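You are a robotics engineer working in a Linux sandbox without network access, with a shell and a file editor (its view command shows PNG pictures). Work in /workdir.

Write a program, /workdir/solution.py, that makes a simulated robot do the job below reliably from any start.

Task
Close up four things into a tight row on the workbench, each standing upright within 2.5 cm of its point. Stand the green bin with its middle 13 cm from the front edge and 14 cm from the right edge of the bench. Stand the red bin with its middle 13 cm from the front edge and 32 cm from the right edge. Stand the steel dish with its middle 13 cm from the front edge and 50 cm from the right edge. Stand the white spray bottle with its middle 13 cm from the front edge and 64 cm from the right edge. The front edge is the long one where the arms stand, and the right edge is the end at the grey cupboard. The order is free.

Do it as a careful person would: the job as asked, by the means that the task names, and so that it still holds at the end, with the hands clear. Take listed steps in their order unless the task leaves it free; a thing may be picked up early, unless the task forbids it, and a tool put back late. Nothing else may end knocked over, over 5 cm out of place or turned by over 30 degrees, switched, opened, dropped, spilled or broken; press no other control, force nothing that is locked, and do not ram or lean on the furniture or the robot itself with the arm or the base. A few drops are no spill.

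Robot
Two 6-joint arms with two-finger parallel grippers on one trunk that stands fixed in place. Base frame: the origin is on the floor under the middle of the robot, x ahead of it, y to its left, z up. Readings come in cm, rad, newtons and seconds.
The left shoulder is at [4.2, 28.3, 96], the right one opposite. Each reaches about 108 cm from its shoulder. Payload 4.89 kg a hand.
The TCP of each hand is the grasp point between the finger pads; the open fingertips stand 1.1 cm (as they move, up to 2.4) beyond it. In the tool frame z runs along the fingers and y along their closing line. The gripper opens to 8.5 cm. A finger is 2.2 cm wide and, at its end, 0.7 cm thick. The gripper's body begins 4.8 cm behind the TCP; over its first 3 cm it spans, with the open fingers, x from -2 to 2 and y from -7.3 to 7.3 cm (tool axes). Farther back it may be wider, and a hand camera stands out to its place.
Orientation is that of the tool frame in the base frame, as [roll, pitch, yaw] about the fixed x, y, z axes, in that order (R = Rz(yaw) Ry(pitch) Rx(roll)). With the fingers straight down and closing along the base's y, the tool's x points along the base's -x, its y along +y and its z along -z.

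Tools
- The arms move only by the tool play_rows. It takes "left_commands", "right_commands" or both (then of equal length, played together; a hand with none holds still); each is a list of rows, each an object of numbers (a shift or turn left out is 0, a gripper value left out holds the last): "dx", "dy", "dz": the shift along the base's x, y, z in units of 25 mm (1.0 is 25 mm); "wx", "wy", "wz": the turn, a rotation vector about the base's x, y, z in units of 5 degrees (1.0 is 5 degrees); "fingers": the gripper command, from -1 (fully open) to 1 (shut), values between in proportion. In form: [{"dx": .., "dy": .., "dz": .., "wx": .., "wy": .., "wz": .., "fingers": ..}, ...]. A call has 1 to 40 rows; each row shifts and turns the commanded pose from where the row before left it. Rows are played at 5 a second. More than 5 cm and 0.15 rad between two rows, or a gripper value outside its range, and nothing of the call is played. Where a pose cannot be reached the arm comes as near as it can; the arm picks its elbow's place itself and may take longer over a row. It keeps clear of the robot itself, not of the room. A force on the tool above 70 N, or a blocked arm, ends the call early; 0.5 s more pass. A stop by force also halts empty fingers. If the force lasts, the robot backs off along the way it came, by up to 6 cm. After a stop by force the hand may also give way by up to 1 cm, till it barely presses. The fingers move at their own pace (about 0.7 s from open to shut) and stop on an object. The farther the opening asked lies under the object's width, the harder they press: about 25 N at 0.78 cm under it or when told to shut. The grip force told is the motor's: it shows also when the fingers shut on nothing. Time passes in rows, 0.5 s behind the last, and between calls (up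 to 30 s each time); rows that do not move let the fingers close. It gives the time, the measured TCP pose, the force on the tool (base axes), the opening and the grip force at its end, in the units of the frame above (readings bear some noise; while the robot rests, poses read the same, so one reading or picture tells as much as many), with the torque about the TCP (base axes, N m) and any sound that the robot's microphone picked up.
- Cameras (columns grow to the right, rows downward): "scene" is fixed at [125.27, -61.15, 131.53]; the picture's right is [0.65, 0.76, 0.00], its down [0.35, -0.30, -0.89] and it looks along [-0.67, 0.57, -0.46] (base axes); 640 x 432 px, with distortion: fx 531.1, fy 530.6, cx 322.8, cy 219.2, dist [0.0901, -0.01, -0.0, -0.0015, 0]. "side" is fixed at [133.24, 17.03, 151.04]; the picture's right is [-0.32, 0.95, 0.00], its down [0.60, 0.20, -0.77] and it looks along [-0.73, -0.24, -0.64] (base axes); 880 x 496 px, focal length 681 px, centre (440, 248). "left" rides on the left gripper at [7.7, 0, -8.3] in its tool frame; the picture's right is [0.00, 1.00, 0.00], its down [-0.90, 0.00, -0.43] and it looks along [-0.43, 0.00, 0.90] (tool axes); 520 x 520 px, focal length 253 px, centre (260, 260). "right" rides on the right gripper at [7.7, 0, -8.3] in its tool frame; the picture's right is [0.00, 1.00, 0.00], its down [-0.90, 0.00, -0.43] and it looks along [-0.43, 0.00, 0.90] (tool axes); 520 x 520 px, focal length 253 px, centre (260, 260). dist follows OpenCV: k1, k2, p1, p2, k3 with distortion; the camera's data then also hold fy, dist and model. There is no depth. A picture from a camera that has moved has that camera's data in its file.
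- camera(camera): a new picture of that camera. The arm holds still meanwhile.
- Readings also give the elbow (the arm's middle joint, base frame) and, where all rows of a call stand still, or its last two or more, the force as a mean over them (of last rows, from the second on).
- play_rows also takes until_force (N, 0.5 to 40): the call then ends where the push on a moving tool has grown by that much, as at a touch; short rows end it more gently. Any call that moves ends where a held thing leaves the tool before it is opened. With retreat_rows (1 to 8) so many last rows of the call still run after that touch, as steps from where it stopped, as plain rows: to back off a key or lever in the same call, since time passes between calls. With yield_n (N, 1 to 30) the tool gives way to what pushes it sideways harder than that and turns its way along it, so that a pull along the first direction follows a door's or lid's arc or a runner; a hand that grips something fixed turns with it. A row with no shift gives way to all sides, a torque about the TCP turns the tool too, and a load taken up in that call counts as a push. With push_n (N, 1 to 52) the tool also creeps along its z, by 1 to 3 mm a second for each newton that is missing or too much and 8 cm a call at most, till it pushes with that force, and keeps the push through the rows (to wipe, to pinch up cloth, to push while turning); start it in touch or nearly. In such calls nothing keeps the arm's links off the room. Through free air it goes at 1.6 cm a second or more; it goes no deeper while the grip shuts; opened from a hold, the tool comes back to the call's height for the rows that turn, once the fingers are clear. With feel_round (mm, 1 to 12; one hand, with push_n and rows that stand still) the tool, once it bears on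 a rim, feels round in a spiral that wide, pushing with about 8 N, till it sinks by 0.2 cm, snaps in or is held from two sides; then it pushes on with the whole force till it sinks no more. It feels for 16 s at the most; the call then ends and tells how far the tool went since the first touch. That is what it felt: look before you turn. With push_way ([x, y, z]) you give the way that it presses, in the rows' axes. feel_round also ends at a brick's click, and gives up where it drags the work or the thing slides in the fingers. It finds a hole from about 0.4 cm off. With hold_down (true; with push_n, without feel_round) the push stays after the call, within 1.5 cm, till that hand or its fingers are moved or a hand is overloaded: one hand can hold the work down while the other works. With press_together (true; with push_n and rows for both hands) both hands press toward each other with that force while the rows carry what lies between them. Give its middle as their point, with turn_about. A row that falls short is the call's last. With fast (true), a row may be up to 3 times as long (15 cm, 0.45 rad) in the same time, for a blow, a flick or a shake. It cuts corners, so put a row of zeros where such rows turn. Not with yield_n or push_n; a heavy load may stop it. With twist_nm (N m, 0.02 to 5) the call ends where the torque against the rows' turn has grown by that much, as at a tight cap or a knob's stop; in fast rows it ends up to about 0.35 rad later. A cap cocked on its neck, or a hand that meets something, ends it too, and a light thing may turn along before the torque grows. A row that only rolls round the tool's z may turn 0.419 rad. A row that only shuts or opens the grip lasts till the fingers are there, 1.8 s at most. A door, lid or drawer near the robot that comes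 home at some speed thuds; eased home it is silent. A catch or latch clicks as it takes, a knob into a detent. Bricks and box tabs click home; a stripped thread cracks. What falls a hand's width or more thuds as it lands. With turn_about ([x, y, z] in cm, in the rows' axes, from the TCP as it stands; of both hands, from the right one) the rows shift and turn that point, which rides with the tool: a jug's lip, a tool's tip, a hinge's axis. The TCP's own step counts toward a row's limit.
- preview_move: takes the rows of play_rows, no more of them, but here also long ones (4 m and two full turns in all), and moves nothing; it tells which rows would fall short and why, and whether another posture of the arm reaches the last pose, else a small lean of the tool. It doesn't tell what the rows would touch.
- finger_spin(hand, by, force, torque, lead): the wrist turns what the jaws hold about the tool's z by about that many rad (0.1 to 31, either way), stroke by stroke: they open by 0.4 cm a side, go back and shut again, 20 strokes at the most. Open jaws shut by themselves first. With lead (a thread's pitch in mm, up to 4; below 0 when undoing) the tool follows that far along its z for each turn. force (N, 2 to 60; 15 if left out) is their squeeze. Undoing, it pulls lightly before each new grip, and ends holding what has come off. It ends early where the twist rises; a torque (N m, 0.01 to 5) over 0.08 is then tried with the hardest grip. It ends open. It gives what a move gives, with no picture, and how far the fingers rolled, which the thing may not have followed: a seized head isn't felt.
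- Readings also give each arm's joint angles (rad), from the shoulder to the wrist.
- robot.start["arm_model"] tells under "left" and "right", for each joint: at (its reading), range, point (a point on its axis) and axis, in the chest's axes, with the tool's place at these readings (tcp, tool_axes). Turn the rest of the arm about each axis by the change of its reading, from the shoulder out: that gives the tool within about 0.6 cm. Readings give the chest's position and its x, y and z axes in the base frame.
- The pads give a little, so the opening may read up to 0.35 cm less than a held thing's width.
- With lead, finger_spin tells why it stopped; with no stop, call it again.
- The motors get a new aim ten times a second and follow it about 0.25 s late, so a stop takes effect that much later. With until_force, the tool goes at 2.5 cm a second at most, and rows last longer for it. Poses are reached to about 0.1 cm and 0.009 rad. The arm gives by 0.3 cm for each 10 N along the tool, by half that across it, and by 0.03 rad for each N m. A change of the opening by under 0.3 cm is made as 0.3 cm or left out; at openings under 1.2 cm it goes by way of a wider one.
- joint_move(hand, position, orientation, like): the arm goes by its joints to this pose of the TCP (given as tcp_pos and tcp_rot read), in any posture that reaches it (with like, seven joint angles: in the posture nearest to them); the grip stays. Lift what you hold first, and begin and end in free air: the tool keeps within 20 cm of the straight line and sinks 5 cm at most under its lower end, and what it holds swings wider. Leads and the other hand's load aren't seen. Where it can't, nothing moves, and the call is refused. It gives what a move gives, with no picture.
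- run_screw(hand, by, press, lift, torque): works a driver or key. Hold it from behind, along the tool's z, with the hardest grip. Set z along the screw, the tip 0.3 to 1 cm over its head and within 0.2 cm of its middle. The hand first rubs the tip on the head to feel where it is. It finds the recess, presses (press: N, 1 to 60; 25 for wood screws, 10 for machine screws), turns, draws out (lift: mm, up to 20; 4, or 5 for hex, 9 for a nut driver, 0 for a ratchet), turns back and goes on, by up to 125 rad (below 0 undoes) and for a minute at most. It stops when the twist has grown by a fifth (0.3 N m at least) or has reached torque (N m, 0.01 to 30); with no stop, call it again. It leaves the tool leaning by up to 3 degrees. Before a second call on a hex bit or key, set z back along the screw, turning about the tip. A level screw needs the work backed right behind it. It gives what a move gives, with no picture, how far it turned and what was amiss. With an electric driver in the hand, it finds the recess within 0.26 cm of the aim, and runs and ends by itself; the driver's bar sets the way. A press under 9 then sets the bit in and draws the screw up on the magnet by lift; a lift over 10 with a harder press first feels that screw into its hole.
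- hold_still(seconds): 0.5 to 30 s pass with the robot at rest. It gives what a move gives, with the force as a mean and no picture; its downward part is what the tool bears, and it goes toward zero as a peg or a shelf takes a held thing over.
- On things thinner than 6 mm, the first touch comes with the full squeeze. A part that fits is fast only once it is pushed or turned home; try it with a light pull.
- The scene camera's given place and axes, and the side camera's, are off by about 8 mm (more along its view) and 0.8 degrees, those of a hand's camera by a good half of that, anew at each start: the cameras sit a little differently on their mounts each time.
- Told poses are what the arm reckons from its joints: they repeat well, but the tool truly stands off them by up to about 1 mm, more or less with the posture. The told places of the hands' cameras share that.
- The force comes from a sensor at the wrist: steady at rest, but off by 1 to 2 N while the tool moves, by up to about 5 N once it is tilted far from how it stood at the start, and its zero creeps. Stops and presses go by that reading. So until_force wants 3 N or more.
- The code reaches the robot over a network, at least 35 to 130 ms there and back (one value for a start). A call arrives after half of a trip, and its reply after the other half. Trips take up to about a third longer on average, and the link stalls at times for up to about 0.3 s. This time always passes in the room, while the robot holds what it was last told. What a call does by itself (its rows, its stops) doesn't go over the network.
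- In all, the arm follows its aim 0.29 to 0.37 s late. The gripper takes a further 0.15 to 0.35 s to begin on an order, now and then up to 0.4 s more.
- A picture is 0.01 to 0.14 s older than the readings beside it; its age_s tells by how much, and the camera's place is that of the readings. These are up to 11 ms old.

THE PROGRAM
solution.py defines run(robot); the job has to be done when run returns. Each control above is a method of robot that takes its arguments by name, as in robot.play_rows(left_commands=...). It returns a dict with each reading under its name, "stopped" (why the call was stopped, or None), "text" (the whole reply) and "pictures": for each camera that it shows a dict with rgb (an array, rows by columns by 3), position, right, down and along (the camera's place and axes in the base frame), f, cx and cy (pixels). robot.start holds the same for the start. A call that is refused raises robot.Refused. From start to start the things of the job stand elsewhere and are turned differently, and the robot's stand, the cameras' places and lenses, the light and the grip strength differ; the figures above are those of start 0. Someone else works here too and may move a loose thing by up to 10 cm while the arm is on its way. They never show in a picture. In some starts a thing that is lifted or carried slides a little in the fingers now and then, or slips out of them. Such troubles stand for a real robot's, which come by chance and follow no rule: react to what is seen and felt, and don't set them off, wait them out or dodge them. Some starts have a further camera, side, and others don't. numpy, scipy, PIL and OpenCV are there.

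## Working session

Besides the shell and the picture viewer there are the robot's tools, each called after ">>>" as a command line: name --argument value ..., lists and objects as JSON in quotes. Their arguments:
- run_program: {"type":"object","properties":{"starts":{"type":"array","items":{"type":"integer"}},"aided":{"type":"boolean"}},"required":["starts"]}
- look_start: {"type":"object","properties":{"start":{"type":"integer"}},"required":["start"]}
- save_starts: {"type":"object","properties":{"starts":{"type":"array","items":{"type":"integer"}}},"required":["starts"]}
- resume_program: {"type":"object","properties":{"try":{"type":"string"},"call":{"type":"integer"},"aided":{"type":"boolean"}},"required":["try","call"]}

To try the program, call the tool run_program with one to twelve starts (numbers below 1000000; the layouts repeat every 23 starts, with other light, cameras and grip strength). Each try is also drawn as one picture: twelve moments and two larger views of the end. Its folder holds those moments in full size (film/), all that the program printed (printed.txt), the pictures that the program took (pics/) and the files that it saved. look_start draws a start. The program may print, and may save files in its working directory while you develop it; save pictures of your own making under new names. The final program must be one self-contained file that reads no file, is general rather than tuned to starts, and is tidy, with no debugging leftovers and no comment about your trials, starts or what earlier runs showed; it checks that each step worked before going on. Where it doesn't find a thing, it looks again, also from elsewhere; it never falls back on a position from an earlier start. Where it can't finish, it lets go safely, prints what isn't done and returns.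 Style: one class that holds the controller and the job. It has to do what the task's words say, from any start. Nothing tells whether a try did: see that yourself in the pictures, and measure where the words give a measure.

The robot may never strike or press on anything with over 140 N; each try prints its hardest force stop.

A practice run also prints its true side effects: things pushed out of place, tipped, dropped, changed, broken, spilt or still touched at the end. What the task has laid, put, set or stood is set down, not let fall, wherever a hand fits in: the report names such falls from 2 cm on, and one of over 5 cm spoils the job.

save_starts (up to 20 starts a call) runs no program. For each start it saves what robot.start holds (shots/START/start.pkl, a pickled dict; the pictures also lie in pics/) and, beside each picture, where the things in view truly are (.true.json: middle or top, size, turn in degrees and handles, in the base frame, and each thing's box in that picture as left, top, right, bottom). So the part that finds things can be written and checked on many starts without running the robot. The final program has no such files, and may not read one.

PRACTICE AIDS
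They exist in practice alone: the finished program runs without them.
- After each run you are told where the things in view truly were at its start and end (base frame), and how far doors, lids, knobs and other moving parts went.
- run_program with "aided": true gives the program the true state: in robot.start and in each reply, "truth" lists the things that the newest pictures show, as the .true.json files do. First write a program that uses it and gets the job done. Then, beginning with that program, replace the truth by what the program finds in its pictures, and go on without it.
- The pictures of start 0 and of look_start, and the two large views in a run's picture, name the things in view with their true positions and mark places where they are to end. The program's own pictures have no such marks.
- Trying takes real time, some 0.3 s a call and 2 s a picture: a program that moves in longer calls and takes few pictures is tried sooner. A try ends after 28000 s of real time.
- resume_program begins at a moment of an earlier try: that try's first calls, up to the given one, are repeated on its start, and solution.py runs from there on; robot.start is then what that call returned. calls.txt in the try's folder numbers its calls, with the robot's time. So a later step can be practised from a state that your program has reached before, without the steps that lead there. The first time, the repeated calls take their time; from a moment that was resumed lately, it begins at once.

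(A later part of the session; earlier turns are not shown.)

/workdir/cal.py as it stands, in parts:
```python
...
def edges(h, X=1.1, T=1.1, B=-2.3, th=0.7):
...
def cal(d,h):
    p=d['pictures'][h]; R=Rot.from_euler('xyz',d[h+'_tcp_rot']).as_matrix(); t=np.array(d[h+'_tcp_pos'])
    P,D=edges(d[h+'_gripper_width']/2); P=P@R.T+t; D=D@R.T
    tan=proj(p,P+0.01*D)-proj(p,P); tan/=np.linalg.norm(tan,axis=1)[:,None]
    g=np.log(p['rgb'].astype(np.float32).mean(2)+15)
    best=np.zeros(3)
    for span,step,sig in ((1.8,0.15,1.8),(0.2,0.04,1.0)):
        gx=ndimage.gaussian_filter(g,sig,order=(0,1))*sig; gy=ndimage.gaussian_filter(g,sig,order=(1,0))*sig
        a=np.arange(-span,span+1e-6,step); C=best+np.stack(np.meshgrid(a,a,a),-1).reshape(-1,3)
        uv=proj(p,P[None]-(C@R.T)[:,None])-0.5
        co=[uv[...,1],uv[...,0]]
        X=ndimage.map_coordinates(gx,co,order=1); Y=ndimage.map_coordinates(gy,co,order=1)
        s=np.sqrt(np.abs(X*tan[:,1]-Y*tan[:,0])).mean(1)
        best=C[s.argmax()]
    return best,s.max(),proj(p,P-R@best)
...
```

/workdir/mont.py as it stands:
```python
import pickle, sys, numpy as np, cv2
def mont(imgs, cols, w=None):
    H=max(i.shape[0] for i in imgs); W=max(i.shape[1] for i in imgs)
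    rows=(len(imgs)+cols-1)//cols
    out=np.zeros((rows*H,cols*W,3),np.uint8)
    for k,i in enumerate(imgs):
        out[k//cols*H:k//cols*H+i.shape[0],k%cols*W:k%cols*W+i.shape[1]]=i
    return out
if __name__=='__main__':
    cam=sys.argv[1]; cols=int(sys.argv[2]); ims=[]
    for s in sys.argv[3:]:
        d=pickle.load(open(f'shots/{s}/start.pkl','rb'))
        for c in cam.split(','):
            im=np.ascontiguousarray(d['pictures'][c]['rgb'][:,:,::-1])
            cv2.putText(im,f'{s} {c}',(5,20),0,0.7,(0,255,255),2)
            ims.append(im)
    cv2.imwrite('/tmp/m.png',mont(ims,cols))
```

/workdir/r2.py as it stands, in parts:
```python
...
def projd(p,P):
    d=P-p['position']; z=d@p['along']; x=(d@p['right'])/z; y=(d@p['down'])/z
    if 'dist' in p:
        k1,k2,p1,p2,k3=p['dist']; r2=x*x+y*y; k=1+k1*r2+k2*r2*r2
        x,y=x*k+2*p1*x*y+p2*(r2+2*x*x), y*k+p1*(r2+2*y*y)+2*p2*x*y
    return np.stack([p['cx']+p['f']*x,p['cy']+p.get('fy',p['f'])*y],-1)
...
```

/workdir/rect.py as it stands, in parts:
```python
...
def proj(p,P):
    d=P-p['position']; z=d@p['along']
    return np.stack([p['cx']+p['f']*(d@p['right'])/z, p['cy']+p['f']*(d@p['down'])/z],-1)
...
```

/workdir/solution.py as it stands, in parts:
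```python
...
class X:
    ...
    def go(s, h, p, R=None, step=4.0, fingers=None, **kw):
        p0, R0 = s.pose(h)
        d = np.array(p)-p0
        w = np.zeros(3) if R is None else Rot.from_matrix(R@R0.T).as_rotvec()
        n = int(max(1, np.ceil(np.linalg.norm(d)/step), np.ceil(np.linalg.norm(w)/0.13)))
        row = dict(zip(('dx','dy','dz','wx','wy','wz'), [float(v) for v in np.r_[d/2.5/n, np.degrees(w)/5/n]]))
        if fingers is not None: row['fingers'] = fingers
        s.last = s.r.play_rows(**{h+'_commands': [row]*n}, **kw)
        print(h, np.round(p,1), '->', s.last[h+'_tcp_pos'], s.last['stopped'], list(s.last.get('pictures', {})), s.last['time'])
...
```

View /tmp/m1.png

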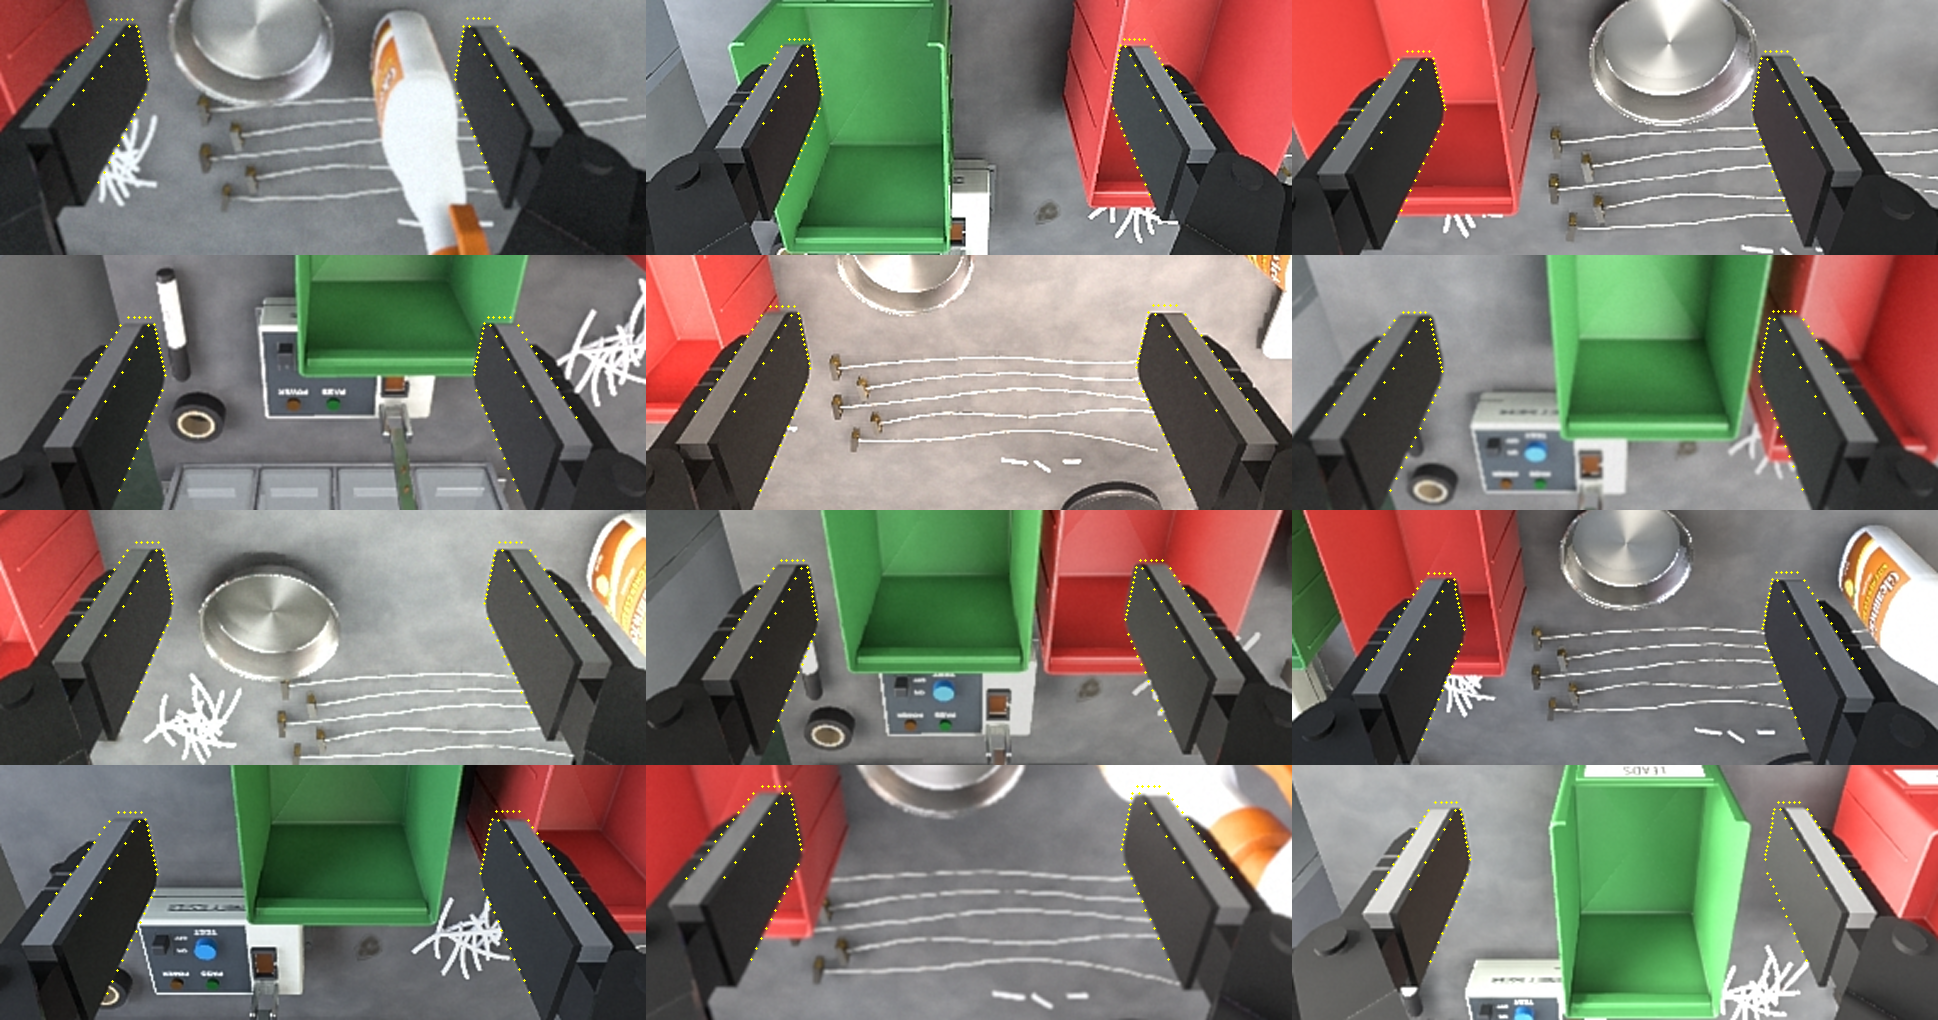

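```bash
cd /workdir; cat > cal2.py <<'E'
import pickle, numpy as np, cv2, json, glob
from scipy.spatial.transform import Rotation as Rot
from scipy import ndimage, optimize
from rect import proj
import cal
def truth(s):
    th={}
    for f in glob.glob(f'shots/{s}/pics/*.true.json'):
        for t in json.load(open(f))['things']: th.setdefault(t['name'],t)
    return th
if __name__=='__main__':
    D=[]
    for s in range(0,40,2):
        d=pickle.load(open(f'shots/{s}/start.pkl','rb'))
        for h in ('left','right'):
            p=d['pictures'][h]; R=Rot.from_euler('xyz',d[h+'_tcp_rot']).as_matrix(); t=np.array(d[h+'_tcp_pos'])
            g=np.log(p['rgb'].astype(np.float32).mean(2)+15); sig=1.2
            D.append((p,R,t,ndimage.gaussian_filter(g,sig,order=(0,1))*sig,ndimage.gaussian_filter(g,sig,order=(1,0))*sig,cal.cal(d,h)[0]))
    def sc(dd,c,X,th):
        p,R,t,gx,gy,_=dd
        P,Dd=cal.edges(4.265,X=X,th=th); P=P@R.T+t; Dd=Dd@R.T
        tan=proj(p,P+0.01*Dd)-proj(p,P); tan/=np.linalg.norm(tan,axis=1)[:,None]
        uv=proj(p,P[None]-(c@R.T)[:,None])-0.5; co=[uv[...,1],uv[...,0]]
        return np.sqrt(np.abs(ndimage.map_coordinates(gx,co,order=1)*tan[:,1]-ndimage.map_coordinates(gy,co,order=1)*tan[:,0])).mean(1)
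    a=np.arange(-.35,.351,.05); G=np.stack(np.meshgrid(a,a,a),-1).reshape(-1,3)
    for X in (0.9,0.95,1.0,1.05,1.1):
        for th in (0.6,0.65,0.7,0.75):
            r=[sc(dd,dd[5]+G,X,th) for dd in D]
            print(X,th,round(np.mean([x.max() for x in r]),4),np.round(np.mean([dd[5]+G[x.argmax()] for dd,x in zip(D,r)],0),2))
E
python3 cal2.py
cat > col.py <<'E'
import pickle, numpy as np, cv2
from cal2 import truth
from rect import proj
def samp(p,P):
    uv=proj(p,P).round().astype(int); ok=(uv>=0).all(1)&(uv[:,0]<520)&(uv[:,1]<290)
    return p['rgb'][uv[ok,1],uv[ok,0]].astype(float)
def ch(c):
    l=np.log(c+4); return np.stack([l[:,1]-l[:,0],l[:,1]-l[:,2]],1)
rng=np.random.default_rng(0)
for s in range(0,40):
    d=pickle.load(open(f'shots/{s}/start.pkl','rb')); T=truth(s); b=T['workbench']['centre']; fr=b[0]-35.75; ri=b[1]-145.25
    p=d['pictures']['right']
    def box(x0,x1,y0,y1,z): return np.c_[rng.uniform(x0,x1,400),rng.uniform(y0,y1,400),np.full(400,z)]
    out=[]
    g=T['green parts bin']['centre']; r=T['red parts bin']['centre']
    for n,P in (('bench',box(fr+1,fr+12,ri+1,ri+9,78)),('floor',box(fr-15,fr-4,-40,-10,78)),('green',box(g[0]-7,g[0]+9,g[1]-6,g[1]+6,88)),('red',box(r[0]-7,r[0]+9,r[1]-6,r[1]+6,88))):
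        c=samp(p,P)
        if len(c)>10:
            k=ch(c); out.append(f"{n} {np.median(c,0).astype(int)} gr {np.percentile(k[:,0],[5,95]).round(2)} gb {np.percentile(k[:,1],[5,95]).round(2)}")
    if s%2: print(s,' | '.join(out))
E
python3 col.py
```

```text
0.9 0.6 0.3066 [-0.09 -0.02  0.08]
0.9 0.65 0.3041 [-0.2  -0.02  0.07]
0.9 0.7 0.3128 [-0.23 -0.02  0.11]
0.9 0.75 0.3308 [-0.21 -0.04  0.15]
0.95 0.6 0.3084 [-0.2  -0.02  0.08]
0.95 0.65 0.3162 [-0.2  -0.01  0.09]
0.95 0.7 0.3379 [-0.19 -0.02  0.13]
0.95 0.75 0.3622 [-0.14 -0.02  0.13]
1.0 0.6 0.3215 [-0.24 -0.    0.09]
1.0 0.65 0.3467 [-0.2  -0.01  0.09]
1.0 0.7 0.3716 [-0.15 -0.01  0.12]
1.0 0.75 0.389 [-0.1  -0.01  0.11]
1.05 0.6 0.3545 [-0.22 -0.01  0.1 ]
1.05 0.65 0.3769 [-0.16 -0.01  0.09]
1.05 0.7 0.391 [-0.12 -0.01  0.12]
1.05 0.75 0.3939 [-0.07 -0.01  0.12]
1.1 0.6 0.3795 [-0.2  -0.01  0.11]
1.1 0.65 0.3876 [-0.14 -0.01  0.1 ]
1.1 0.7 0.3857 [-0.11 -0.01  0.11]
1.1 0.75 0.3738 [-0.05 -0.01  0.13]
1 bench [147 147 153] gr [-0.01  0.01] gb [-0.05 -0.03] | floor [ 93 107 100] gr [0.   0.15] gb [-0.01  0.1 ] | green [ 80 141  87] gr [0.36 0.73] gb [0.38 0.58] | red [209  68  67] gr [-1.39 -0.73] gb [-0.01  0.07]
3 bench [163 163 159] gr [-0.01  0.01] gb [0.02 0.03] | floor [103 119 107] gr [0.11 0.16] gb [0.08 0.11] | green [ 75 141  77] gr [0.52 0.73] gb [0.48 0.66] | red [215  81  74] gr [-1.26 -0.72] gb [0.03 0.11]
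5 bench [181 182 183] gr [0.   0.02] gb [-0.01  0.01] | floor [64 77 70] gr [0.07 0.19] gb [-0.02  0.1 ]
7 bench [106 110 116] gr [0.02 0.06] gb [-0.06 -0.03] | floor [76 87 78] gr [0.02 0.16] gb [0.04 0.13] | green [ 82 138  79] gr [0.4 0.7] gb [0.45 0.71] | red [160  55  55] gr [-1.18 -0.69] gb [-0.04  0.11]
9 bench [150 145 145] gr [-0.04 -0.02] gb [-0.01  0.01] | floor [90 96 83] gr [0.04 0.09] gb [0.12 0.16] | green [ 86 141  77] gr [0.35 0.69] gb [0.51 0.62] | red [254 112 109] gr [-1.48 -0.56] gb [0.02 0.2 ]
11 bench [167 170 172] gr [0.   0.02] gb [-0.02  0.01] | floor [100 113 100] gr [-0.01  0.15] gb [0.02 0.15] | green [ 94 162  98] gr [0.25 0.77] gb [0.38 0.59]
13 bench [166 170 177] gr [0.01 0.04] gb [-0.06 -0.03] | floor [126 146 140] gr [0.01 0.18] gb [-0.04  0.07] | green [ 90 169 106] gr [0.16 0.79] gb [0.13 0.65] | red [212  81  78] gr [-1.37 -0.4 ] gb [-0.05  0.06]
15 bench [121 122 126] gr [-0.01  0.02] gb [-0.04 -0.02] | floor [85 98 93] gr [0.12 0.16] gb [0.04 0.07] | green [ 61 118  67] gr [0.59 0.71] gb [0.49 0.65]
17 bench [133 134 138] gr [-0.01  0.02] gb [-0.05 -0.01] | floor [ 96 110 100] gr [0.09 0.15] gb [0.07 0.1 ] | green [ 86 146  86] gr [0.45 0.77] gb [0.45 0.59] | red [192  61  61] gr [-1.37 -0.74] gb [-0.08  0.07]
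19 bench [144 152 155] gr [0.   0.68] gb [-0.07  0.57] | floor [113 129 127] gr [0.1  0.16] gb [0.   0.04] | green [ 98 183 109] gr [0.49 0.69] gb [0.39 0.56] | red [225  72  73] gr [-1.43 -0.5 ] gb [-0.05  0.03]
21 bench [131 138 140] gr [0.04 0.07] gb [-0.02  0.  ] | floor [ 85 101  90] gr [0.13 0.19] gb [0.1  0.13] | green [ 90 148  86] gr [0.39 0.74] gb [0.46 0.6 ] | red [206  75  70] gr [-1.18 -0.79] gb [0.01 0.11]
23 bench [169 171 175] gr [-0.01  0.64] gb [-0.04  0.58] | floor [118 135 128] gr [0.1  0.14] gb [0.04 0.07] | green [101 180 106] gr [0.54 0.67] gb [0.49 0.61] | red [246  92  91] gr [-1.31 -0.55] gb [0.   0.03]
25 bench [142 150 156] gr [0.04 0.07] gb [-0.05 -0.03] | floor [63 77 73] gr [0.16 0.24] gb [0.03 0.09]
27 bench [179 188 202] gr [0.04 0.06] gb [-0.08 -0.06] | floor [77 93 87] gr [0.14 0.22] gb [0.03 0.08] | green [ 86 160  94] gr [0.51 0.72] gb [0.45 0.56] | red [235  83  83] gr [-1.16 -0.78] gb [-0.06  0.06]
29 bench [138 145 156] gr [0.03 0.07] gb [-0.09 -0.05] | floor [ 92 109 102] gr [0.12 0.2 ] gb [0.03 0.09] | green [ 83 157  88] gr [0.53 0.7 ] gb [0.44 0.63] | red [177  58  61] gr [-1.39 -0.83] gb [-0.12  0.06]
31 bench [179 183 187] gr [0.01 0.75] gb [-0.03  0.63] | floor [71 84 79] gr [0.12 0.2 ] gb [0.02 0.09] | red [201  70  69] gr [-1.17 -0.89] gb [-0.01  0.07]
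33 bench [150 154 164] gr [0.02 0.69] gb [-0.07  0.6 ] | floor [ 92 108 105] gr [0.13 0.17] gb [0.01 0.04] | red [199  67  67] gr [-1.29 -0.77] gb [-0.03  0.  ]
35 bench [197 193 193] gr [-0.03 -0.01] gb [-0.01  0.01] | floor [114 128 116] gr [0.09 0.14] gb [0.07 0.1 ] | green [115 196 117] gr [0.44 0.67] gb [0.44 0.63] | red [253  87  84] gr [-1.3  -0.68] gb [0.03 0.1 ]
37 bench [143 148 155] gr [0.03 0.05] gb [-0.05 -0.03] | floor [58 72 67] gr [0.15 0.22] gb [0.04 0.1 ]
39 bench [116 122 127] gr [0.04 0.07] gb [-0.05 -0.01] | floor [47 58 54] gr [0.13 0.25] gb [0.   0.11]
```

```bash
cd /workdir; cat > core.py <<'E'
"""Close up two bins, a steel dish and a spray bottle into a row along the front of the bench.

Everything is found with the hand cameras: the bench by its edges against the floor, the things
by fitting their shapes to the pictures. Each thing is pinched from above, carried just over the
bench, set down by touch and looked at again. Lengths are in cm and angles in degrees.
"""
import itertools
from types import SimpleNamespace

import cv2
import numpy as np
from scipy import ndimage, optimize
from scipy.spatial.transform import Rotation

# For each thing: its kind, and its point as distances from the front edge and the right edge.
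THINGS = {
    "green bin": ("bin", (13.0, 14.0)),
    "red bin": ("bin", (13.0, 32.0)),
    "steel dish": ("dish", (13.0, 50.0)),
    "spray bottle": ("bottle", (13.0, 64.0)),
}
TOLERANCE = 2.5          # what the task allows
SETTLED = 1.2            # nearer than this to its point, a thing is left alone
MAX_TRIES = 7            # for each thing

HANDS = ("left", "right")
OPEN = 8.5               # the gripper's full opening
USUAL_HEIGHT = 78.0      # of a workbench; the first guess, until it is measured
TRAVEL_HEIGHT = 34.0     # of the TCP over the bench: the fingers pass over the bottle
EYE_HEIGHT = 44.0        # of a hand camera over the bench
LIFT = 1.5               # of a carried thing over the bench
WORK_DEPTH = 38.0        # things are sought this far in from the front edge

# Solids for clearance, in a thing's frame (origin under its middle, x along its length, away from
# a bin's open front or the bottle's nozzle): half length, half width, corner radius, foot, top.
SOLIDS = {
    "bin": [(11.75, 7.5, 0.5, 0.0, 12.5)],
    "dish": [(7.5, 7.5, 7.5, 0.0, 4.2)],
    "bottle": [(5.55, 2.9, 2.5, 0.0, 15.0), (5.8, 1.7, 1.0, 15.0, 27.0)],
}
DISH_RINGS = ((7.45, 4.1), (6.55, 0.3))      # radius and height of its rim and of its floor
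BOTTLE_MARKS = ((-5.1, 0.0, 26.0), (0.0, 0.0, 21.5), (-4.0, 0.0, 22.0), (0.0, -2.7, 6.0))
BODY, TRIM, LABEL = 1, 2, 3                  # how a part of a thing looks

# Where a camera stands to see a thing, from its middle along the bench's axes; the best first.
VIEWPOINTS = {
    "bin": ((-4.0, 0.0), (-12.0, -8.0), (-12.0, 8.0)),
    "dish": ((-6.0, 0.0), (-14.0, -8.0), (-14.0, 8.0)),
    "bottle": ((-12.0, -7.0), (-16.0, 0.0), (-8.0, 9.0)),
}


def frame(position=(0.0, 0.0, 0.0), yaw=0.0, pitch=0.0, roll=0.0):
    """A pose as a 4 x 4 matrix."""
    pose = np.eye(4)
    pose[:3, :3] = Rotation.from_euler("xyz", [roll, pitch, yaw], degrees=True).as_matrix()
    pose[:3, 3] = position
    return pose


FINGERS_DOWN = frame(pitch=180.0)


def place(pose, points):
    """Points given in a pose's frame, in the frame that the pose is given in."""
    return np.asarray(points, float) @ pose[:3, :3].T + pose[:3, 3]


def wrap(angle):
    return (angle + 180.0) % 360.0 - 180.0


def box(xs, ys, zs):
    return np.array(list(itertools.product(xs, ys, zs)), float)


def oval(half_x, half_y, z, count=16, power=1.0):
    """Points round a level ellipse; a power under 1 makes it squarer."""
    angle = np.linspace(0.0, 2.0 * np.pi, count, endpoint=False)
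    unit = np.stack([np.cos(angle), np.sin(angle)], 1)
    return np.c_[np.sign(unit) * np.abs(unit) ** power * (half_x, half_y), np.full(count, z)]


def bin_parts():
    """A bin as convex parts (look, corners, facing), in the order in which they are drawn."""
    foot = box((-11.25, 11.25), (-7.0, 7.0), (0.0,))
    parts = [np.r_[foot, box((-11.5, 11.5), (-7.25, 7.25), (6.9,))],
             np.r_[foot[2:], box((11.7,), (-7.4, 7.4), (12.5,))]]
    for side in (-1, 1):
        parts.append(np.r_[box((-11.25, 11.25), (7.0 * side,), (0.0,)),
                           box((-11.7, 11.7), (7.0 * side, 7.5 * side), (12.5,))])
    label = box((-11.45,), (-5.4, 5.4), (3.3, 5.8))
    return [(BODY, part, None) for part in parts] + [(LABEL, label, (-1.0, 0.0, 0.0))]


def bottle_parts():
    """The bottle as convex parts: white body and head, the label, and the orange trim."""
    low, high = oval(5.55, 2.9, 0.8, power=0.7), oval(5.55, 2.9, 9.3, power=0.7)
    body = np.r_[oval(5.3, 2.7, 0.0, power=0.7), low, high, oval(5.1, 2.7, 11.0),
                 oval(1.6, 1.6, 17.0)]
    parts = [(BODY, body, None)]
    for k in range(9, 15):
        along = low[k + 1] - low[k]
        parts.append((LABEL, np.r_[low[k:k + 2], high[k:k + 2]], (along[1], -along[0], 0.0)))
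    head = [(-4.4, 24.6), (-4.4, 26.9), (2.7, 26.7), (3.6, 25.4), (3.9, 23.6), (0.0, 23.5)]
    return parts + [
        (BODY, np.r_[oval(1.45, 1.45, 17.0), oval(1.45, 1.45, 20.4)], None),
        (TRIM, np.r_[oval(1.65, 1.65, 20.4), oval(1.65, 1.65, 22.3)], None),
        (TRIM, np.r_[oval(1.05, 1.05, 22.3), oval(1.05, 1.05, 23.5)], None),
        (TRIM, np.r_[box((-4.6, -4.0), (-0.7, 0.7), (19.9, 22.0)),
                     box((-4.1, -3.2), (-0.7, 0.7), (24.3,))], None),
        (BODY, np.array([(x, y, z) for x, z in head for y in (-1.22, 1.22)]), None),
        (TRIM, box((-5.8, -4.45), (-0.78, 0.78), (25.0, 26.5)), None),
    ]


PARTS = {"bin": bin_parts(), "bottle": bottle_parts()}


def gripper_parts(opening):
    """Fingers, knuckles and palm in the tool frame, each as its front and its back rectangle."""
    half = opening / 2.0
    ahead = np.sqrt(5.7 ** 2 - (half - 0.55) ** 2) - 4.33      # the fingers swing on 5.7 cm links
    parts = [(box((-2.0, 2.0), (-3.8, 3.8), (-4.8,)), box((-2.6, 2.6), (-3.8, 3.8), (-7.0,)))]
    for side in (-1, 1):
        def slab(width, inner, outer, z):
            return box((-width, width), (side * inner, side * outer), (z,))
        parts.append((slab(1.1, half, half + 1.0, 1.1 + ahead),
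                      slab(1.1, half, half + 1.7, -2.4 + ahead)))
        parts.append((slab(2.0, half, half + 3.3, -2.2 + ahead), slab(2.0, 0.5, 7.3, -7.0)))
    return parts


def hand_points(opening):
    """Points all over the hand and its camera, in the tool frame."""
    rear = [(box((-5.6, 10.0), (-2.2, 2.2), (-8.0,)), box((-5.6, 10.0), (-2.2, 2.2), (-12.0,))),
            (box((-2.0, 2.0), (-7.3, 7.3), (-7.0,)), box((-2.0, 2.0), (-6.5, 6.5), (-9.0,)))]
    parts = gripper_parts(opening) + rear + [(oval(3.9, 3.9, -9.0, 12), oval(3.9, 3.9, -20.0, 12))]
    return np.concatenate([np.linspace(front, back, 4).reshape(-1, 3) for front, back in parts])


def project(view, points):
    """Pixels (column, row) of points in the base frame."""
    local = (points - view.position) @ view.axes.T
    return view.centre + view.focal * local[..., :2] / np.maximum(local[..., 2:], 0.5)


def on_level(view, pixels, z):
    """Where the rays of pixels meet the level plane at height z, as (x, y)."""
    flat = (np.asarray(pixels, float) - view.centre) / view.focal
    rays = np.concatenate([flat, np.ones_like(flat[..., :1])], -1) @ view.axes
    fall = np.minimum(rays[..., 2:], -0.05)
    return view.position[:2] + rays[..., :2] * (z - view.position[2]) / fall


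def blur(image, sigma):
    return cv2.GaussianBlur(image.astype(np.float32), (0, 0), sigma)


def slopes(image, sigma):
    """The gradient of a smoothed picture, along its columns and its rows."""
    return np.stack(np.gradient(blur(image, sigma))[::-1], -1)


def grow(mask, pixels):
    return cv2.dilate(mask.astype(np.uint8), np.ones((2 * pixels + 1,) * 2, np.uint8)) > 0


def fill(canvas, pixels, value):
    hull = cv2.convexHull(np.round(np.clip(pixels, -3000, 3000) * 16).astype(np.int32))
    cv2.fillConvexPoly(canvas, hull, value, shift=4)


class RowJob:
    """The controller and the job."""

    def __init__(self, robot):
        self.robot = robot
        self.state = robot.start
        self.arms = {hand: self.read_arm(hand) for hand in HANDS}
        self.mount_error = {hand: np.zeros(3) for hand in HANDS}
        self.bench = frame((0.0, 0.0, USUAL_HEIGHT))   # front right corner; x inward, y to the left
        self.edge_views = []
        self.spots = {}                                # where each thing stands: x, y, yaw
        self.tries = dict.fromkeys(THINGS, 0)
        self.in_hand = None

    # ------------------------------------------------------------------ the arms

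    def read_arm(self, hand):
        """The lengths of an arm, from the robot's own model."""
        model = self.state["arm_model"][hand]
        points, axes = np.array(model["point"]), np.array(model["axis"])

        def in_plane(a, b):
            return np.linalg.norm(np.cross(points[a] - points[b], axes[1]))

        return SimpleNamespace(
            base=points[0] + self.state["chest position"], side=np.sign(points[0][1]),
            offset=abs((points[6] - points[0]) @ axes[1]),
            upper=in_plane(3, 1), fore=in_plane(4, 3),
            wrist=abs((points[6] - points[5]) @ axes[5]),
            hand=abs((points[5] - model["tcp"]) @ axes[6]))

    def wrist_points(self, hand, pose):
        """Points along the wrist's links with the tool at a pose, or None if out of reach."""
        arm = self.arms[hand]
        centre = pose[:3, 3] - arm.hand * pose[:3, 2]
        span = centre - arm.base
        swing = np.arctan2(span[1], span[0]) + arm.side * np.arcsin(
            min(1.0, arm.offset / np.hypot(*span[:2])))
        across = np.array([-np.sin(swing), np.cos(swing), 0.0])
        ahead = np.cross(pose[:3, 2], across)
        bend = centre - arm.wrist * ahead / np.linalg.norm(ahead)
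        outward = arm.side * across
        if np.linalg.norm(bend + arm.offset * outward - arm.base) > 0.975 * (arm.upper + arm.fore):
            return None
        return np.r_[np.linspace(centre, bend, 3), np.linspace(bend, bend + 16.0 * outward, 6)]

    def within_reach(self, hand, pose):
        """The pose, drawn toward the arm's base as far as is needed to reach it."""
        pose = pose.copy()
        inward = self.arms[hand].base[:2] - pose[:2, 3]
        for _ in range(100):
            if self.wrist_points(hand, pose) is not None:
                break
            pose[:2, 3] += inward / 150.0
        return pose

    def tcp(self, hand):
        roll, pitch, yaw = np.degrees(self.state[hand + "_tcp_rot"])
        return frame(self.state[hand + "_tcp_pos"], yaw, pitch, roll)

    def play(self, hand, rows, **guard):
        """Play rows; False if the robot stopped before their end."""
        for first in range(0, len(rows), 40):
            self.state = self.robot.play_rows(**{hand + "_commands": rows[first:first + 40]}, **guard)
            if self.state["stopped"]:
                return False
        return True

    def move(self, hand, poses, speed=20.0, **guard):
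        """Go in straight lines through poses, easing in and out; False if stopped on the way."""
        rows, here = [], self.tcp(hand)
        for there in poses:
            shift = there[:3, 3] - here[:3, 3]
            turn = Rotation.from_matrix(there[:3, :3] @ here[:3, :3].T).as_rotvec(degrees=True)
            length = max(np.linalg.norm(shift) * 5.0 / speed,
                         np.linalg.norm(turn) / min(7.5, 0.6 * speed))
            if length < 0.02:
                continue
            count = int(np.ceil(length)) + 2
            shares = np.minimum(3, np.minimum(np.arange(count) + 1, count - np.arange(count)))
            for share in shares / shares.sum():
                step = np.r_[shift / 2.5, turn / 5.0] * share
                rows.append(dict(zip(("dx", "dy", "dz", "wx", "wy", "wz"), step.tolist())))
            here = there
        return self.play(hand, rows, **guard)

    def set_opening(self, hand, opening):
        if abs(self.state[hand + "_gripper_width"] - opening) > 0.3 or opening == 0.0:
            self.play(hand, [{"fingers": 1.0 - 2.0 * opening / OPEN}])

    def load(self, hand):
        """The downward force on the tool at rest."""
        self.state = self.robot.hold_still(seconds=0.6)
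        return -self.state[hand + "_contact_force"][2]

    def overhead(self, hand, pose):
        """A pose over the given one that is clear of everything on the bench."""
        pose = pose.copy()
        pose[2, 3] = max(pose[2, 3], self.bench[2, 3] + TRAVEL_HEIGHT)
        return self.within_reach(hand, pose)

    def travel(self, hand, pose):
        """Take the empty hand to a pose, passing over the things."""
        for _ in range(2):
            route = [self.overhead(hand, self.tcp(hand)), self.overhead(hand, pose), pose]
            if self.move(hand, route) and np.linalg.norm((self.tcp(hand) - pose)[:3, 3]) < 1.0:
                return True
        return False

    def park(self, hand):
        """Hold a hand high, off the bench and out of the other's way."""
        arm = self.arms[hand]
        rest = (arm.base[0] + 42.0, arm.base[1] + 6.0 * arm.side, self.bench[2, 3] + 38.0)
        if np.linalg.norm(self.tcp(hand)[:3, 3] - rest) > 2.0:
            self.travel(hand, frame(rest) @ FINGERS_DOWN)

    def use(self, hand):
        """Make room for a hand."""
        self.park(HANDS[1 - HANDS.index(hand)])

    # ------------------------------------------------------------------ the cameras

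    def view_of(self, hand, picture):
        """A picture of a hand's camera with its true place and its colour measures."""
        tool = self.tcp(hand)
        logs = np.log(picture["rgb"].astype(np.float32) + 6.0)
        view = SimpleNamespace(
            tool=tool, opening=self.state[hand + "_gripper_width"],
            position=picture["position"] + tool[:3, :3] @ self.mount_error[hand],
            axes=np.array([picture["right"], picture["down"], picture["along"]]),
            focal=picture["f"], centre=np.array([picture["cx"], picture["cy"]]) - 0.5,
            light=logs.mean(2), over_red=logs[..., 1] - logs[..., 0],
            over_blue=logs[..., 1] - logs[..., 2])
        gripper = np.zeros(view.light.shape, np.uint8)
        for part in gripper_parts(min(view.opening, OPEN)):
            fill(gripper, project(view, place(tool, np.concatenate(part))), 1)
        view.hidden = grow(gripper, 4)
        return view

    def snap(self, hand):
        return self.view_of(hand, self.robot.camera(camera=hand)["pictures"][hand])

    def look_from(self, hand, x, y):
        """Take a picture with the hand's camera high over a point."""
        picture = self.robot.start["pictures"][hand]
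        ahead = np.linalg.norm((picture["position"] - self.robot.start[hand + "_tcp_pos"])[:2])
        eye = frame((x, y, self.bench[2, 3] + EYE_HEIGHT), self.bench_yaw())
        self.use(hand)
        self.travel(hand, self.within_reach(hand, eye @ frame((ahead, 0.0, -8.3)) @ FINGERS_DOWN))
        self.set_opening(hand, OPEN)
        return self.snap(hand)

    def calibrate(self, hand, views):
        """Find how far the camera sits off its told place, from the outline of the open fingers."""
        half = views[0].opening / 2.0
        lines = []
        for side in (-1, 1):
            inner, outer = side * half, side * (half + 0.75)
            lines += [((1.05, inner, 1.1), (1.05, outer, 1.1)), ((1.05, inner, 1.1), (-1.05, inner, 1.1))]
            lines += [((x, y, 1.1), (x, y, -2.3)) for x, y in ((-1.05, inner), (1.05, inner), (1.05, outer))]
        ends = place(views[0].tool, lines)
        points = np.linspace(ends[:, 0], ends[:, 1], 12)[1:-1]
        along = np.diff(project(views[0], ends), axis=1)[:, 0]
        across = along[:, ::-1] * (1, -1) / np.linalg.norm(along, axis=1, keepdims=True)
        error = np.zeros(3)
        for span, count, sigma in ((2.0, 27, 1.8), (0.2, 11, 1.0)):
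            errors = error + box(*[np.linspace(-span, span, count)] * 3)
            moved = points - (errors @ views[0].tool[:3, :3].T)[:, None, None]
            pixels = project(views[0], moved).reshape(len(errors), -1, 2).astype(np.float32)
            score = 0.0
            for view in views:
                slope = cv2.remap(slopes(view.light, sigma), pixels, None, cv2.INTER_LINEAR)
                contrast = (slope.reshape(moved.shape[:-1] + (2,)) * across).sum(-1)
                score = score + np.sqrt(np.abs(contrast)).mean((1, 2))
            error = errors[np.argmax(score)]
        self.mount_error[hand] = self.mount_error[hand] + error

    # ------------------------------------------------------------------ the bench

    def bench_yaw(self):
        return np.degrees(np.arctan2(self.bench[1, 0], self.bench[0, 0]))

    def from_bench(self, inward, leftward):
        return place(self.bench, (inward, leftward, 0.0))[:2]

    def to_bench(self, xy):
        return (np.asarray(xy) - self.bench[:2, 3]) @ self.bench[:2, :2]

    def borders(self, view, direction):
        """Points at the bench's height where green floor gives way to grey along a direction."""
        vivid = np.maximum(np.abs(blur(view.over_red, 1.0)), np.abs(blur(view.over_blue, 1.0))) > 0.33
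        slope = slopes(np.clip((view.over_red + view.over_blue) / 2.0, -0.1, 0.25), 2.5)
        strength = np.linalg.norm(slope, axis=-1)
        rows, columns = np.nonzero((strength > 0.007) & ~grow(vivid | view.hidden, 7))
        pixels = np.c_[columns, rows]
        points = on_level(view, pixels, self.bench[2, 3])
        tangent = slope[rows, columns][:, ::-1] * (1, -1) / strength[rows, columns, None]
        along = on_level(view, pixels + tangent, self.bench[2, 3]) - points
        facing = along[:, ::-1] * (-1, 1) @ direction / np.linalg.norm(along, axis=1)
        keep = (facing > 0.85) & (np.linalg.norm(points - view.position[:2], axis=1) < 50.0)
        return points[keep], strength[rows, columns][keep]

    @staticmethod
    def densest(values, weights):
        """The value that most weight gathers round, and which values lie near it."""
        bins = np.arange(values.min() - 2.0, values.max() + 2.0, 0.2)
        votes = ndimage.gaussian_filter1d(np.histogram(values, bins, weights=weights)[0], 1.5)
        peak = bins[np.argmax(votes)] + 0.1
        return votes.max(), np.abs(values - peak) < 0.9

    def fit_front_edge(self, views):
        """Lay the bench's frame along the longest border that faces the robot."""
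        found = [self.borders(view, self.bench[:2, 0]) for view in views]
        points, weights = (np.concatenate(column) for column in zip(*found))
        if weights.sum() < 3.0:
            return False
        slants = np.tan(np.radians(np.arange(-20.0, 20.0, 0.25)))
        fits = [self.densest(points[:, 0] - slant * points[:, 1], weights) for slant in slants]
        near = max(fits, key=lambda fit: fit[0])[1]
        slant, x = np.polyfit(points[near, 1], points[near, 0], 1, w=np.sqrt(weights[near]))
        y, z = self.bench[1:3, 3]
        self.bench = frame((x + slant * y, y, z), -np.degrees(np.arctan(slant)))
        return weights[near].sum() > 3.0

    def right_edge(self, view):
        """How far along the bench's y its right edge shows in a view, or None."""
        points, weights = self.borders(view, self.bench[:2, 1])
        local = self.to_bench(points)
        keep = (local[:, 0] > 0.5) & (local[:, 0] < 10.0)
        if not keep.any():
            return None
        values, weights = local[keep, 1], weights[keep]
        near = self.densest(values, weights)[1]
        return np.average(values[near], weights=weights[near]) if weights[near].sum() > 0.8 else None

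    def find_bench(self):
        """Calibrate the cameras, then measure the bench's front edge, right edge and height."""
        first = {hand: self.view_of(hand, self.state["pictures"][hand]) for hand in HANDS}
        for hand in HANDS:
            raised = self.tcp(hand)
            raised[2, 3] = max(raised[2, 3] + 3.0, USUAL_HEIGHT + TRAVEL_HEIGHT + 2.0)
            self.move(hand, [raised])
            self.calibrate(hand, [first[hand], self.snap(hand)])
        views = [self.snap(hand) for hand in HANDS]
        for x, y in ((60.0, 0.0), (75.0, -30.0), (45.0, -30.0)):
            if self.fit_front_edge(views):
                break
            views.append(self.look_from("right", x, y))
        else:
            raise RuntimeError("the bench's front edge was not found")
        for leftward in (-35.0, -50.0, -65.0, -20.0):
            edge = self.right_edge(self.look_from("right", *self.from_bench(5.0, leftward)))
            if edge is not None:
                break
        else:
            raise RuntimeError("the bench's right edge was not found")
        self.bench = self.bench @ frame((0.0, edge, 0.0))
        self.edge_views = [self.look_from("right", *self.from_bench(5.0, y)) for y in (3.0, 24.0)]
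        self.measure_height(*self.edge_views)
        self.refit_bench()

    def measure_height(self, near, far):
        """Triangulate the right edge from two views."""
        edges = [self.right_edge(view) for view in (near, far)]
        if None in edges:
            return
        eyes = [self.to_bench(view.position[:2])[1] for view in (near, far)]
        leans = [(eye - edge) / (view.position[2] - self.bench[2, 3])
                 for eye, edge, view in zip(eyes, edges, (near, far))]
        self.bench[2, 3] += (edges[0] - edges[1]) / (leans[1] - leans[0])

    def refit_bench(self):
        """Fit the corner to the views from over the bench, which show no side face of its top."""
        self.fit_front_edge([view for view in self.edge_views if self.to_bench(view.position[:2])[0] > 0.0])
        edge = self.right_edge(self.edge_views[0])
        if edge is not None:
            self.bench = self.bench @ frame((0.0, edge, 0.0))

    # ------------------------------------------------------------------ finding the things

    def standing(self, spot):
        return frame((spot[0], spot[1], self.bench[2, 3]), spot[2])

    def on_bench(self, xy):
        local = self.to_bench(xy)
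        return (local[..., 0] > 0.0) & (local[..., 0] < WORK_DEPTH) & (local[..., 1] > 0.0)

    def draw(self, view, kind, spot):
        """How each pixel should look with a thing standing at a spot."""
        pose = self.standing(spot)
        canvas = np.zeros(view.light.shape, np.uint8)
        for look, corners, facing in PARTS[kind]:
            corners = place(pose, corners)
            if facing is None or (view.position - corners[0]) @ pose[:3, :3] @ facing > 0.0:
                fill(canvas, project(view, corners), look)
        return canvas

    def fit_shape(self, view, kind, evidence, seeds):
        """The spot, sought from the best seeds, at which a shape covers the most evidence."""
        for image in evidence.values():
            image[view.hidden] = 0.0

        def cost(spot):
            canvas = self.draw(view, kind, spot)
            x, y, w, h = cv2.boundingRect(canvas)
            part = np.s_[y:y + h, x:x + w]
            return -sum(float(image[part][canvas[part] == look].sum()) for look, image in evidence.items())

        def refine(spot, size):
            simplex = spot + size * np.r_[np.zeros((1, 3)), np.diag([1.0, 1.0, 8.0])]
            return optimize.minimize(cost, spot, method="Nelder-Mead", options={
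                "initial_simplex": simplex, "xatol": 0.08, "fatol": np.inf, "maxfev": 120}).x

        seeds = sorted((np.array(seed) for seed in seeds), key=cost)[:4]
        return refine(min((refine(seed, 1.5) for seed in seeds), key=cost), 0.5)

    def share_in_view(self, view, points):
        """The share of some points that a view shows."""
        pixels = np.round(project(view, points)).astype(int)
        inside = ((pixels >= 0) & (pixels < view.light.shape[::-1])).all(1)
        return np.count_nonzero(~view.hidden[pixels[inside, 1], pixels[inside, 0]]) / len(points)

    @staticmethod
    def blobs(mask, least):
        """The middles of a mask's largest patches."""
        _, _, stats, middles = cv2.connectedComponentsWithStats(mask.astype(np.uint8))
        order = 1 + np.argsort(-stats[1:, cv2.CC_STAT_AREA])
        return [middles[k] for k in order[:8] if stats[k, cv2.CC_STAT_AREA] >= least]

    def find_bin(self, view, name):
        """A bin, by the outline of its colour. Gives its spot and whether it showed clearly."""
        over_red, over_blue = blur(view.over_red, 0.8), blur(view.over_blue, 0.8)
        green = (over_red > 0.22) & (over_blue > 0.24)
        red = (over_red < -0.27) & (np.abs(over_blue) < 0.25)
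        own, other = (green, red) if name == "green bin" else (red, green)
        own = ndimage.binary_fill_holes(ndimage.binary_opening(own & ~view.hidden))
        middles = [on_level(view, blob, self.bench[2, 3] + 8.0) for blob in self.blobs(own, 1000)]
        seeds = [(*xy, yaw) for xy in middles if self.on_bench(xy) for yaw in range(0, 360, 30)]
        if not seeds:
            return None
        spot = self.fit_shape(view, "bin", {BODY: np.where(own, 1.0, np.where(other, 0.0, -1.0))}, seeds)
        canvas = self.draw(view, "bin", spot)
        usable = ~view.hidden & ~other
        inside, around = (canvas == BODY) & usable, grow(canvas, 8) & ~grow(canvas, 2) & usable
        if inside.sum() < 1000 or own[inside].mean() < 0.85 or not self.on_bench(spot[:2]):
            return None
        rim = place(self.standing(spot), oval(11.75, 7.5, 12.5, 24, 0.4))
        clear = own[inside].mean() > 0.93 and own[around].sum() < 0.2 * around.sum()
        return spot, clear and self.share_in_view(view, rim) > 0.6

    def find_dish(self, view, _name):
        """The dish, by the circles of its rim and its floor."""
        step, half = 0.15, 45.0
        offsets = np.arange(-half, half, step)
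        xy = view.position[:2] + np.stack(np.meshgrid(offsets, offsets), -1)
        span = np.arange(-56, 57) * step
        spokes = span + 1j * span[:, None]
        scores = []
        for radius, height in DISH_RINGS:
            level = np.dstack([xy, np.full(xy.shape[:2], self.bench[2, 3] + height)])
            pixels = project(view, level).astype(np.float32)
            shown = cv2.remap((~view.hidden).astype(np.uint8), pixels, None, cv2.INTER_NEAREST) > 0
            slope = slopes(cv2.remap(view.light, pixels, None, cv2.INTER_LINEAR), 0.8) @ (1.0, 1.0j)
            lines = slope ** 2 / (np.abs(slope) ** 2 + 0.025 ** 2) * ~grow(~shown, 3)
            ring = np.exp(-0.5 * ((np.abs(spokes) - radius) / 0.13) ** 2)
            ring = ring / ring.sum() * np.exp(2j * np.angle(spokes))
            scores.append(cv2.filter2D(lines.real, -1, ring.real) + cv2.filter2D(lines.imag, -1, ring.imag))
        score = (0.65 * scores[0] + 0.35 * scores[1]) * self.on_bench(xy)
        best = np.unravel_index(np.argmax(score), score.shape)
        if score[best] < 0.27:
            return None
        return np.r_[xy[best], 0.0], score[best] > 0.38

    def find_bottle(self, view, _name):
        """The bottle, by its orange parts and its white outline."""
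        over_red, over_blue = blur(view.over_red, 0.7), blur(view.over_blue, 0.7)
        orange = (over_blue > 0.26) & (over_red < 0.04) & (view.light > 3.7) & ~view.hidden
        plain = np.maximum(np.abs(over_red), np.abs(over_blue)) < 0.2
        white = np.where(plain, np.tanh((blur(view.light, 0.7) - blur(view.light, 5.0)) / 0.05), -1.0)
        seeds = []
        for blob, mark, yaw in itertools.product(self.blobs(orange, 25), BOTTLE_MARKS, range(0, 360, 30)):
            xy = on_level(view, blob, self.bench[2, 3] + mark[2]) - place(frame(yaw=yaw), mark)[:2]
            if self.on_bench(xy):
                seeds.append((*xy, yaw))
        if not seeds:
            return None
        evidence = {BODY: white - 1.0 * orange, TRIM: np.where(orange, 3.0, -2.0),
                    LABEL: np.where(orange, 1.5, -0.5)}
        spot = self.fit_shape(view, "bottle", evidence, seeds)
        canvas = self.draw(view, "bottle", spot) * ~view.hidden
        trim, label = canvas == TRIM, canvas == LABEL
        clear = trim.sum() > 150 and orange[trim].mean() > 0.65
        if not clear and (label.sum() < 400 or orange[label].mean() < 0.55):
            return None
        if orange[grow(canvas >= TRIM, 3)].sum() < 0.7 * orange[grow(canvas, 10)].sum():
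            return None
        return spot, clear

    def find(self, view, name):
        """Seek a thing in a view and note its spot; True if it showed clearly."""
        finder = {"bin": self.find_bin, "dish": self.find_dish, "bottle": self.find_bottle}
        found = finder[THINGS[name][0]](view, name)
        if found is None:
            return False
        spot, clear = found
        if clear or name not in self.spots:
            self.spots[name] = spot
        return clear

    def take_stock(self, view):
        """Note every thing that a view shows; gives those that showed clearly."""
        return {name for name in THINGS if self.find(view, name)}

    def nearest_hand(self, xy):
        return min(HANDS, key=lambda hand: np.linalg.norm(self.arms[hand].base[:2] - xy))

    def sweep(self, names):
        """Look along the bench from its right end until some things have all been seen."""
        for name in names:
            self.spots.pop(name, None)
        for inward, leftward in itertools.product((4.0, -8.0), (24.0, 48.0, 72.0, 96.0, 120.0)):
            if all(name in self.spots for name in names):
                return
            xy = self.from_bench(inward, leftward)
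            view = self.look_from(self.nearest_hand(xy), *xy)
            self.edge_views.append(view)
            self.take_stock(view)

    def locate(self, name, hand=None):
        """Get a clear, fresh sight of a thing, from elsewhere if need be."""
        for lost in (False, True):
            if lost:
                self.sweep([name])
            if name not in self.spots:
                continue
            for offset in VIEWPOINTS[THINGS[name][0]]:
                xy = self.from_bench(*(self.to_bench(self.spots[name][:2]) + offset))
                if name in self.take_stock(self.look_from(hand or self.nearest_hand(xy), *xy)):
                    return True
        self.spots.pop(name, None)
        return False

    # ------------------------------------------------------------------ planning a move

    def goal(self, name):
        return self.from_bench(*THINGS[name][1])

    def miss(self, name):
        """How far a thing stands from its point."""
        return np.linalg.norm(self.spots[name][:2] - self.goal(name)) if name in self.spots else np.inf

    def room(self, points, name):
        """The least distance from some points to any thing but the named one."""
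        least = np.inf
        for other, spot in self.spots.items():
            if other == name:
                continue
            local = place(np.linalg.inv(self.standing(spot)), points)
            for half_x, half_y, corner, foot, top in SOLIDS[THINGS[other][0]]:
                beyond = np.maximum(np.abs(local[:, :2]) - (half_x - corner, half_y - corner), 0.0)
                level = np.linalg.norm(beyond, axis=1) - corner
                upright = np.maximum(foot - local[:, 2], local[:, 2] - top)
                least = min(least, np.where(upright > 0.0, np.hypot(np.maximum(level, 0.0), upright),
                                            level).min())
        return least

    def grips(self, name):
        """Ways to hold a thing: tool pose in its frame, opening, depth, turns at both ends, cost."""
        kind, yaw, square = THINGS[name][0], self.spots[name][2], self.bench_yaw()
        if kind == "dish":
            for side, first, last in itertools.product((-1, 1), range(0, 121, 30), range(0, 121, 30)):
                tool = frame((0.0, 7.2 * side, 4.0), roll=-11.0 * side) @ FINGERS_DOWN
                cost = 0.004 * abs(first - last) + 0.002 * (first + last)
                yield tool, 4.5, 0.2, square + side * first, square + side * last, cost
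            return
        flip = 0.0 if abs(wrap(yaw - square)) <= 90.0 else 180.0
        for lean in (0.0, 8.0, 16.0):
            hang = frame(yaw=flip, pitch=-lean) @ FINGERS_DOWN
            if kind == "bottle":
                yield frame((0.0, 0.0, 25.4)) @ hang, 7.0, 1.6, yaw, square + flip, 0.03 * lean
                continue
            for side, (opening, depth, cost) in itertools.product((-1, 1), ((4.5, 1.8, 0.0), (2.2, 0.4, 0.6))):
                tool = frame((0.3, 7.3 * side, 12.5 - depth), roll=-2.0 * side) @ hang
                yield tool, opening, depth, yaw, square + flip, cost + 0.03 * lean

    def route(self, name, end):
        """The corners of the roomiest simple way along the bench for a thing, or None if blocked."""
        start = self.spots[name]
        end = np.r_[end[:2], start[2] + wrap(end[2] - start[2])]
        here, there = self.to_bench(start[:2]), self.to_bench(end[:2])
        bends = [(here + there) / 2.0, (here[0], there[1]), (there[0], here[1])]
        half_x, half_y, corner, _, _ = SOLIDS[THINGS[name][0]][0]
        outline = oval(half_x, half_y, 2.0, 48, max(0.15, corner / half_x))

        def gaps(bend):
            middle = np.r_[self.from_bench(*bend), (start[2] + end[2]) / 2.0]
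            spots = np.r_[np.linspace(start, middle, 8), np.linspace(middle, end, 8)]
            return [self.room(place(self.standing(spot), outline), name) for spot in spots]

        for wanted in (1.5, 0.3):
            for bend in bends:
                room = gaps(bend)
                if room[-1] > 0.3 and min(room) >= min(wanted, room[0] - 0.2, room[-1] - 0.2):
                    return [self.from_bench(*bend), end[:2]]
        return None

    def plan(self, name, share=1.0):
        """The hand, grip and way with the most room that take a thing (a share of the way) home."""
        start = self.spots[name]
        end = start[:2] + share * (self.goal(name) - start[:2])
        best, routes = None, {}
        for tool, opening, depth, first, last, cost in self.grips(name):
            key = start[2] if THINGS[name][0] == "dish" else last
            if key not in routes:
                routes[key] = self.route(name, np.r_[end, key])
            if routes[key] is None:
                continue
            turns = first + wrap(last - first) * np.array([0.0, 0.5, 1.0])
            corners = np.c_[np.array([start[:2], *routes[key]]), turns]
            held = [self.standing(spot) @ tool for spot in corners]
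            back = frame((0.0, 0.0, -(depth + 5.0)))
            poses = [held[0] @ back, held[-1] @ back] + [
                self.standing(spot) @ tool for a, b in zip(corners, corners[1:]) for spot in np.linspace(a, b, 3)]
            points = hand_points(opening)
            room = min(3.5, self.room(np.concatenate([place(pose, points) for pose in poses]), name))
            for hand in HANDS:
                wrists = [self.wrist_points(hand, pose) for pose in poses]
                if any(wrist is None for wrist in wrists):
                    continue
                least = min(room, self.room(np.concatenate(wrists), name) - 5.0)
                stretch = max(np.linalg.norm(pose[:2, 3] - self.arms[hand].base[:2]) for pose in held)
                score = least - cost - 0.01 * stretch
                if least > 0.2 and (best is None or score > best.score):
                    best = SimpleNamespace(score=score, hand=hand, opening=opening, held=held, back=back,
                                           spot=start, end=corners[-1])
        return best

    # ------------------------------------------------------------------ moving a thing

    def still_there(self, name, plan):
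        """Look whether the thing stands where the plan has it."""
        if name not in self.take_stock(self.snap(plan.hand)):
            return False
        moved = self.spots[name] - plan.spot
        return np.linalg.norm(moved[:2]) < 0.8 and abs(wrap(2.0 * moved[2])) < 16.0

    def reach_for(self, name, plan):
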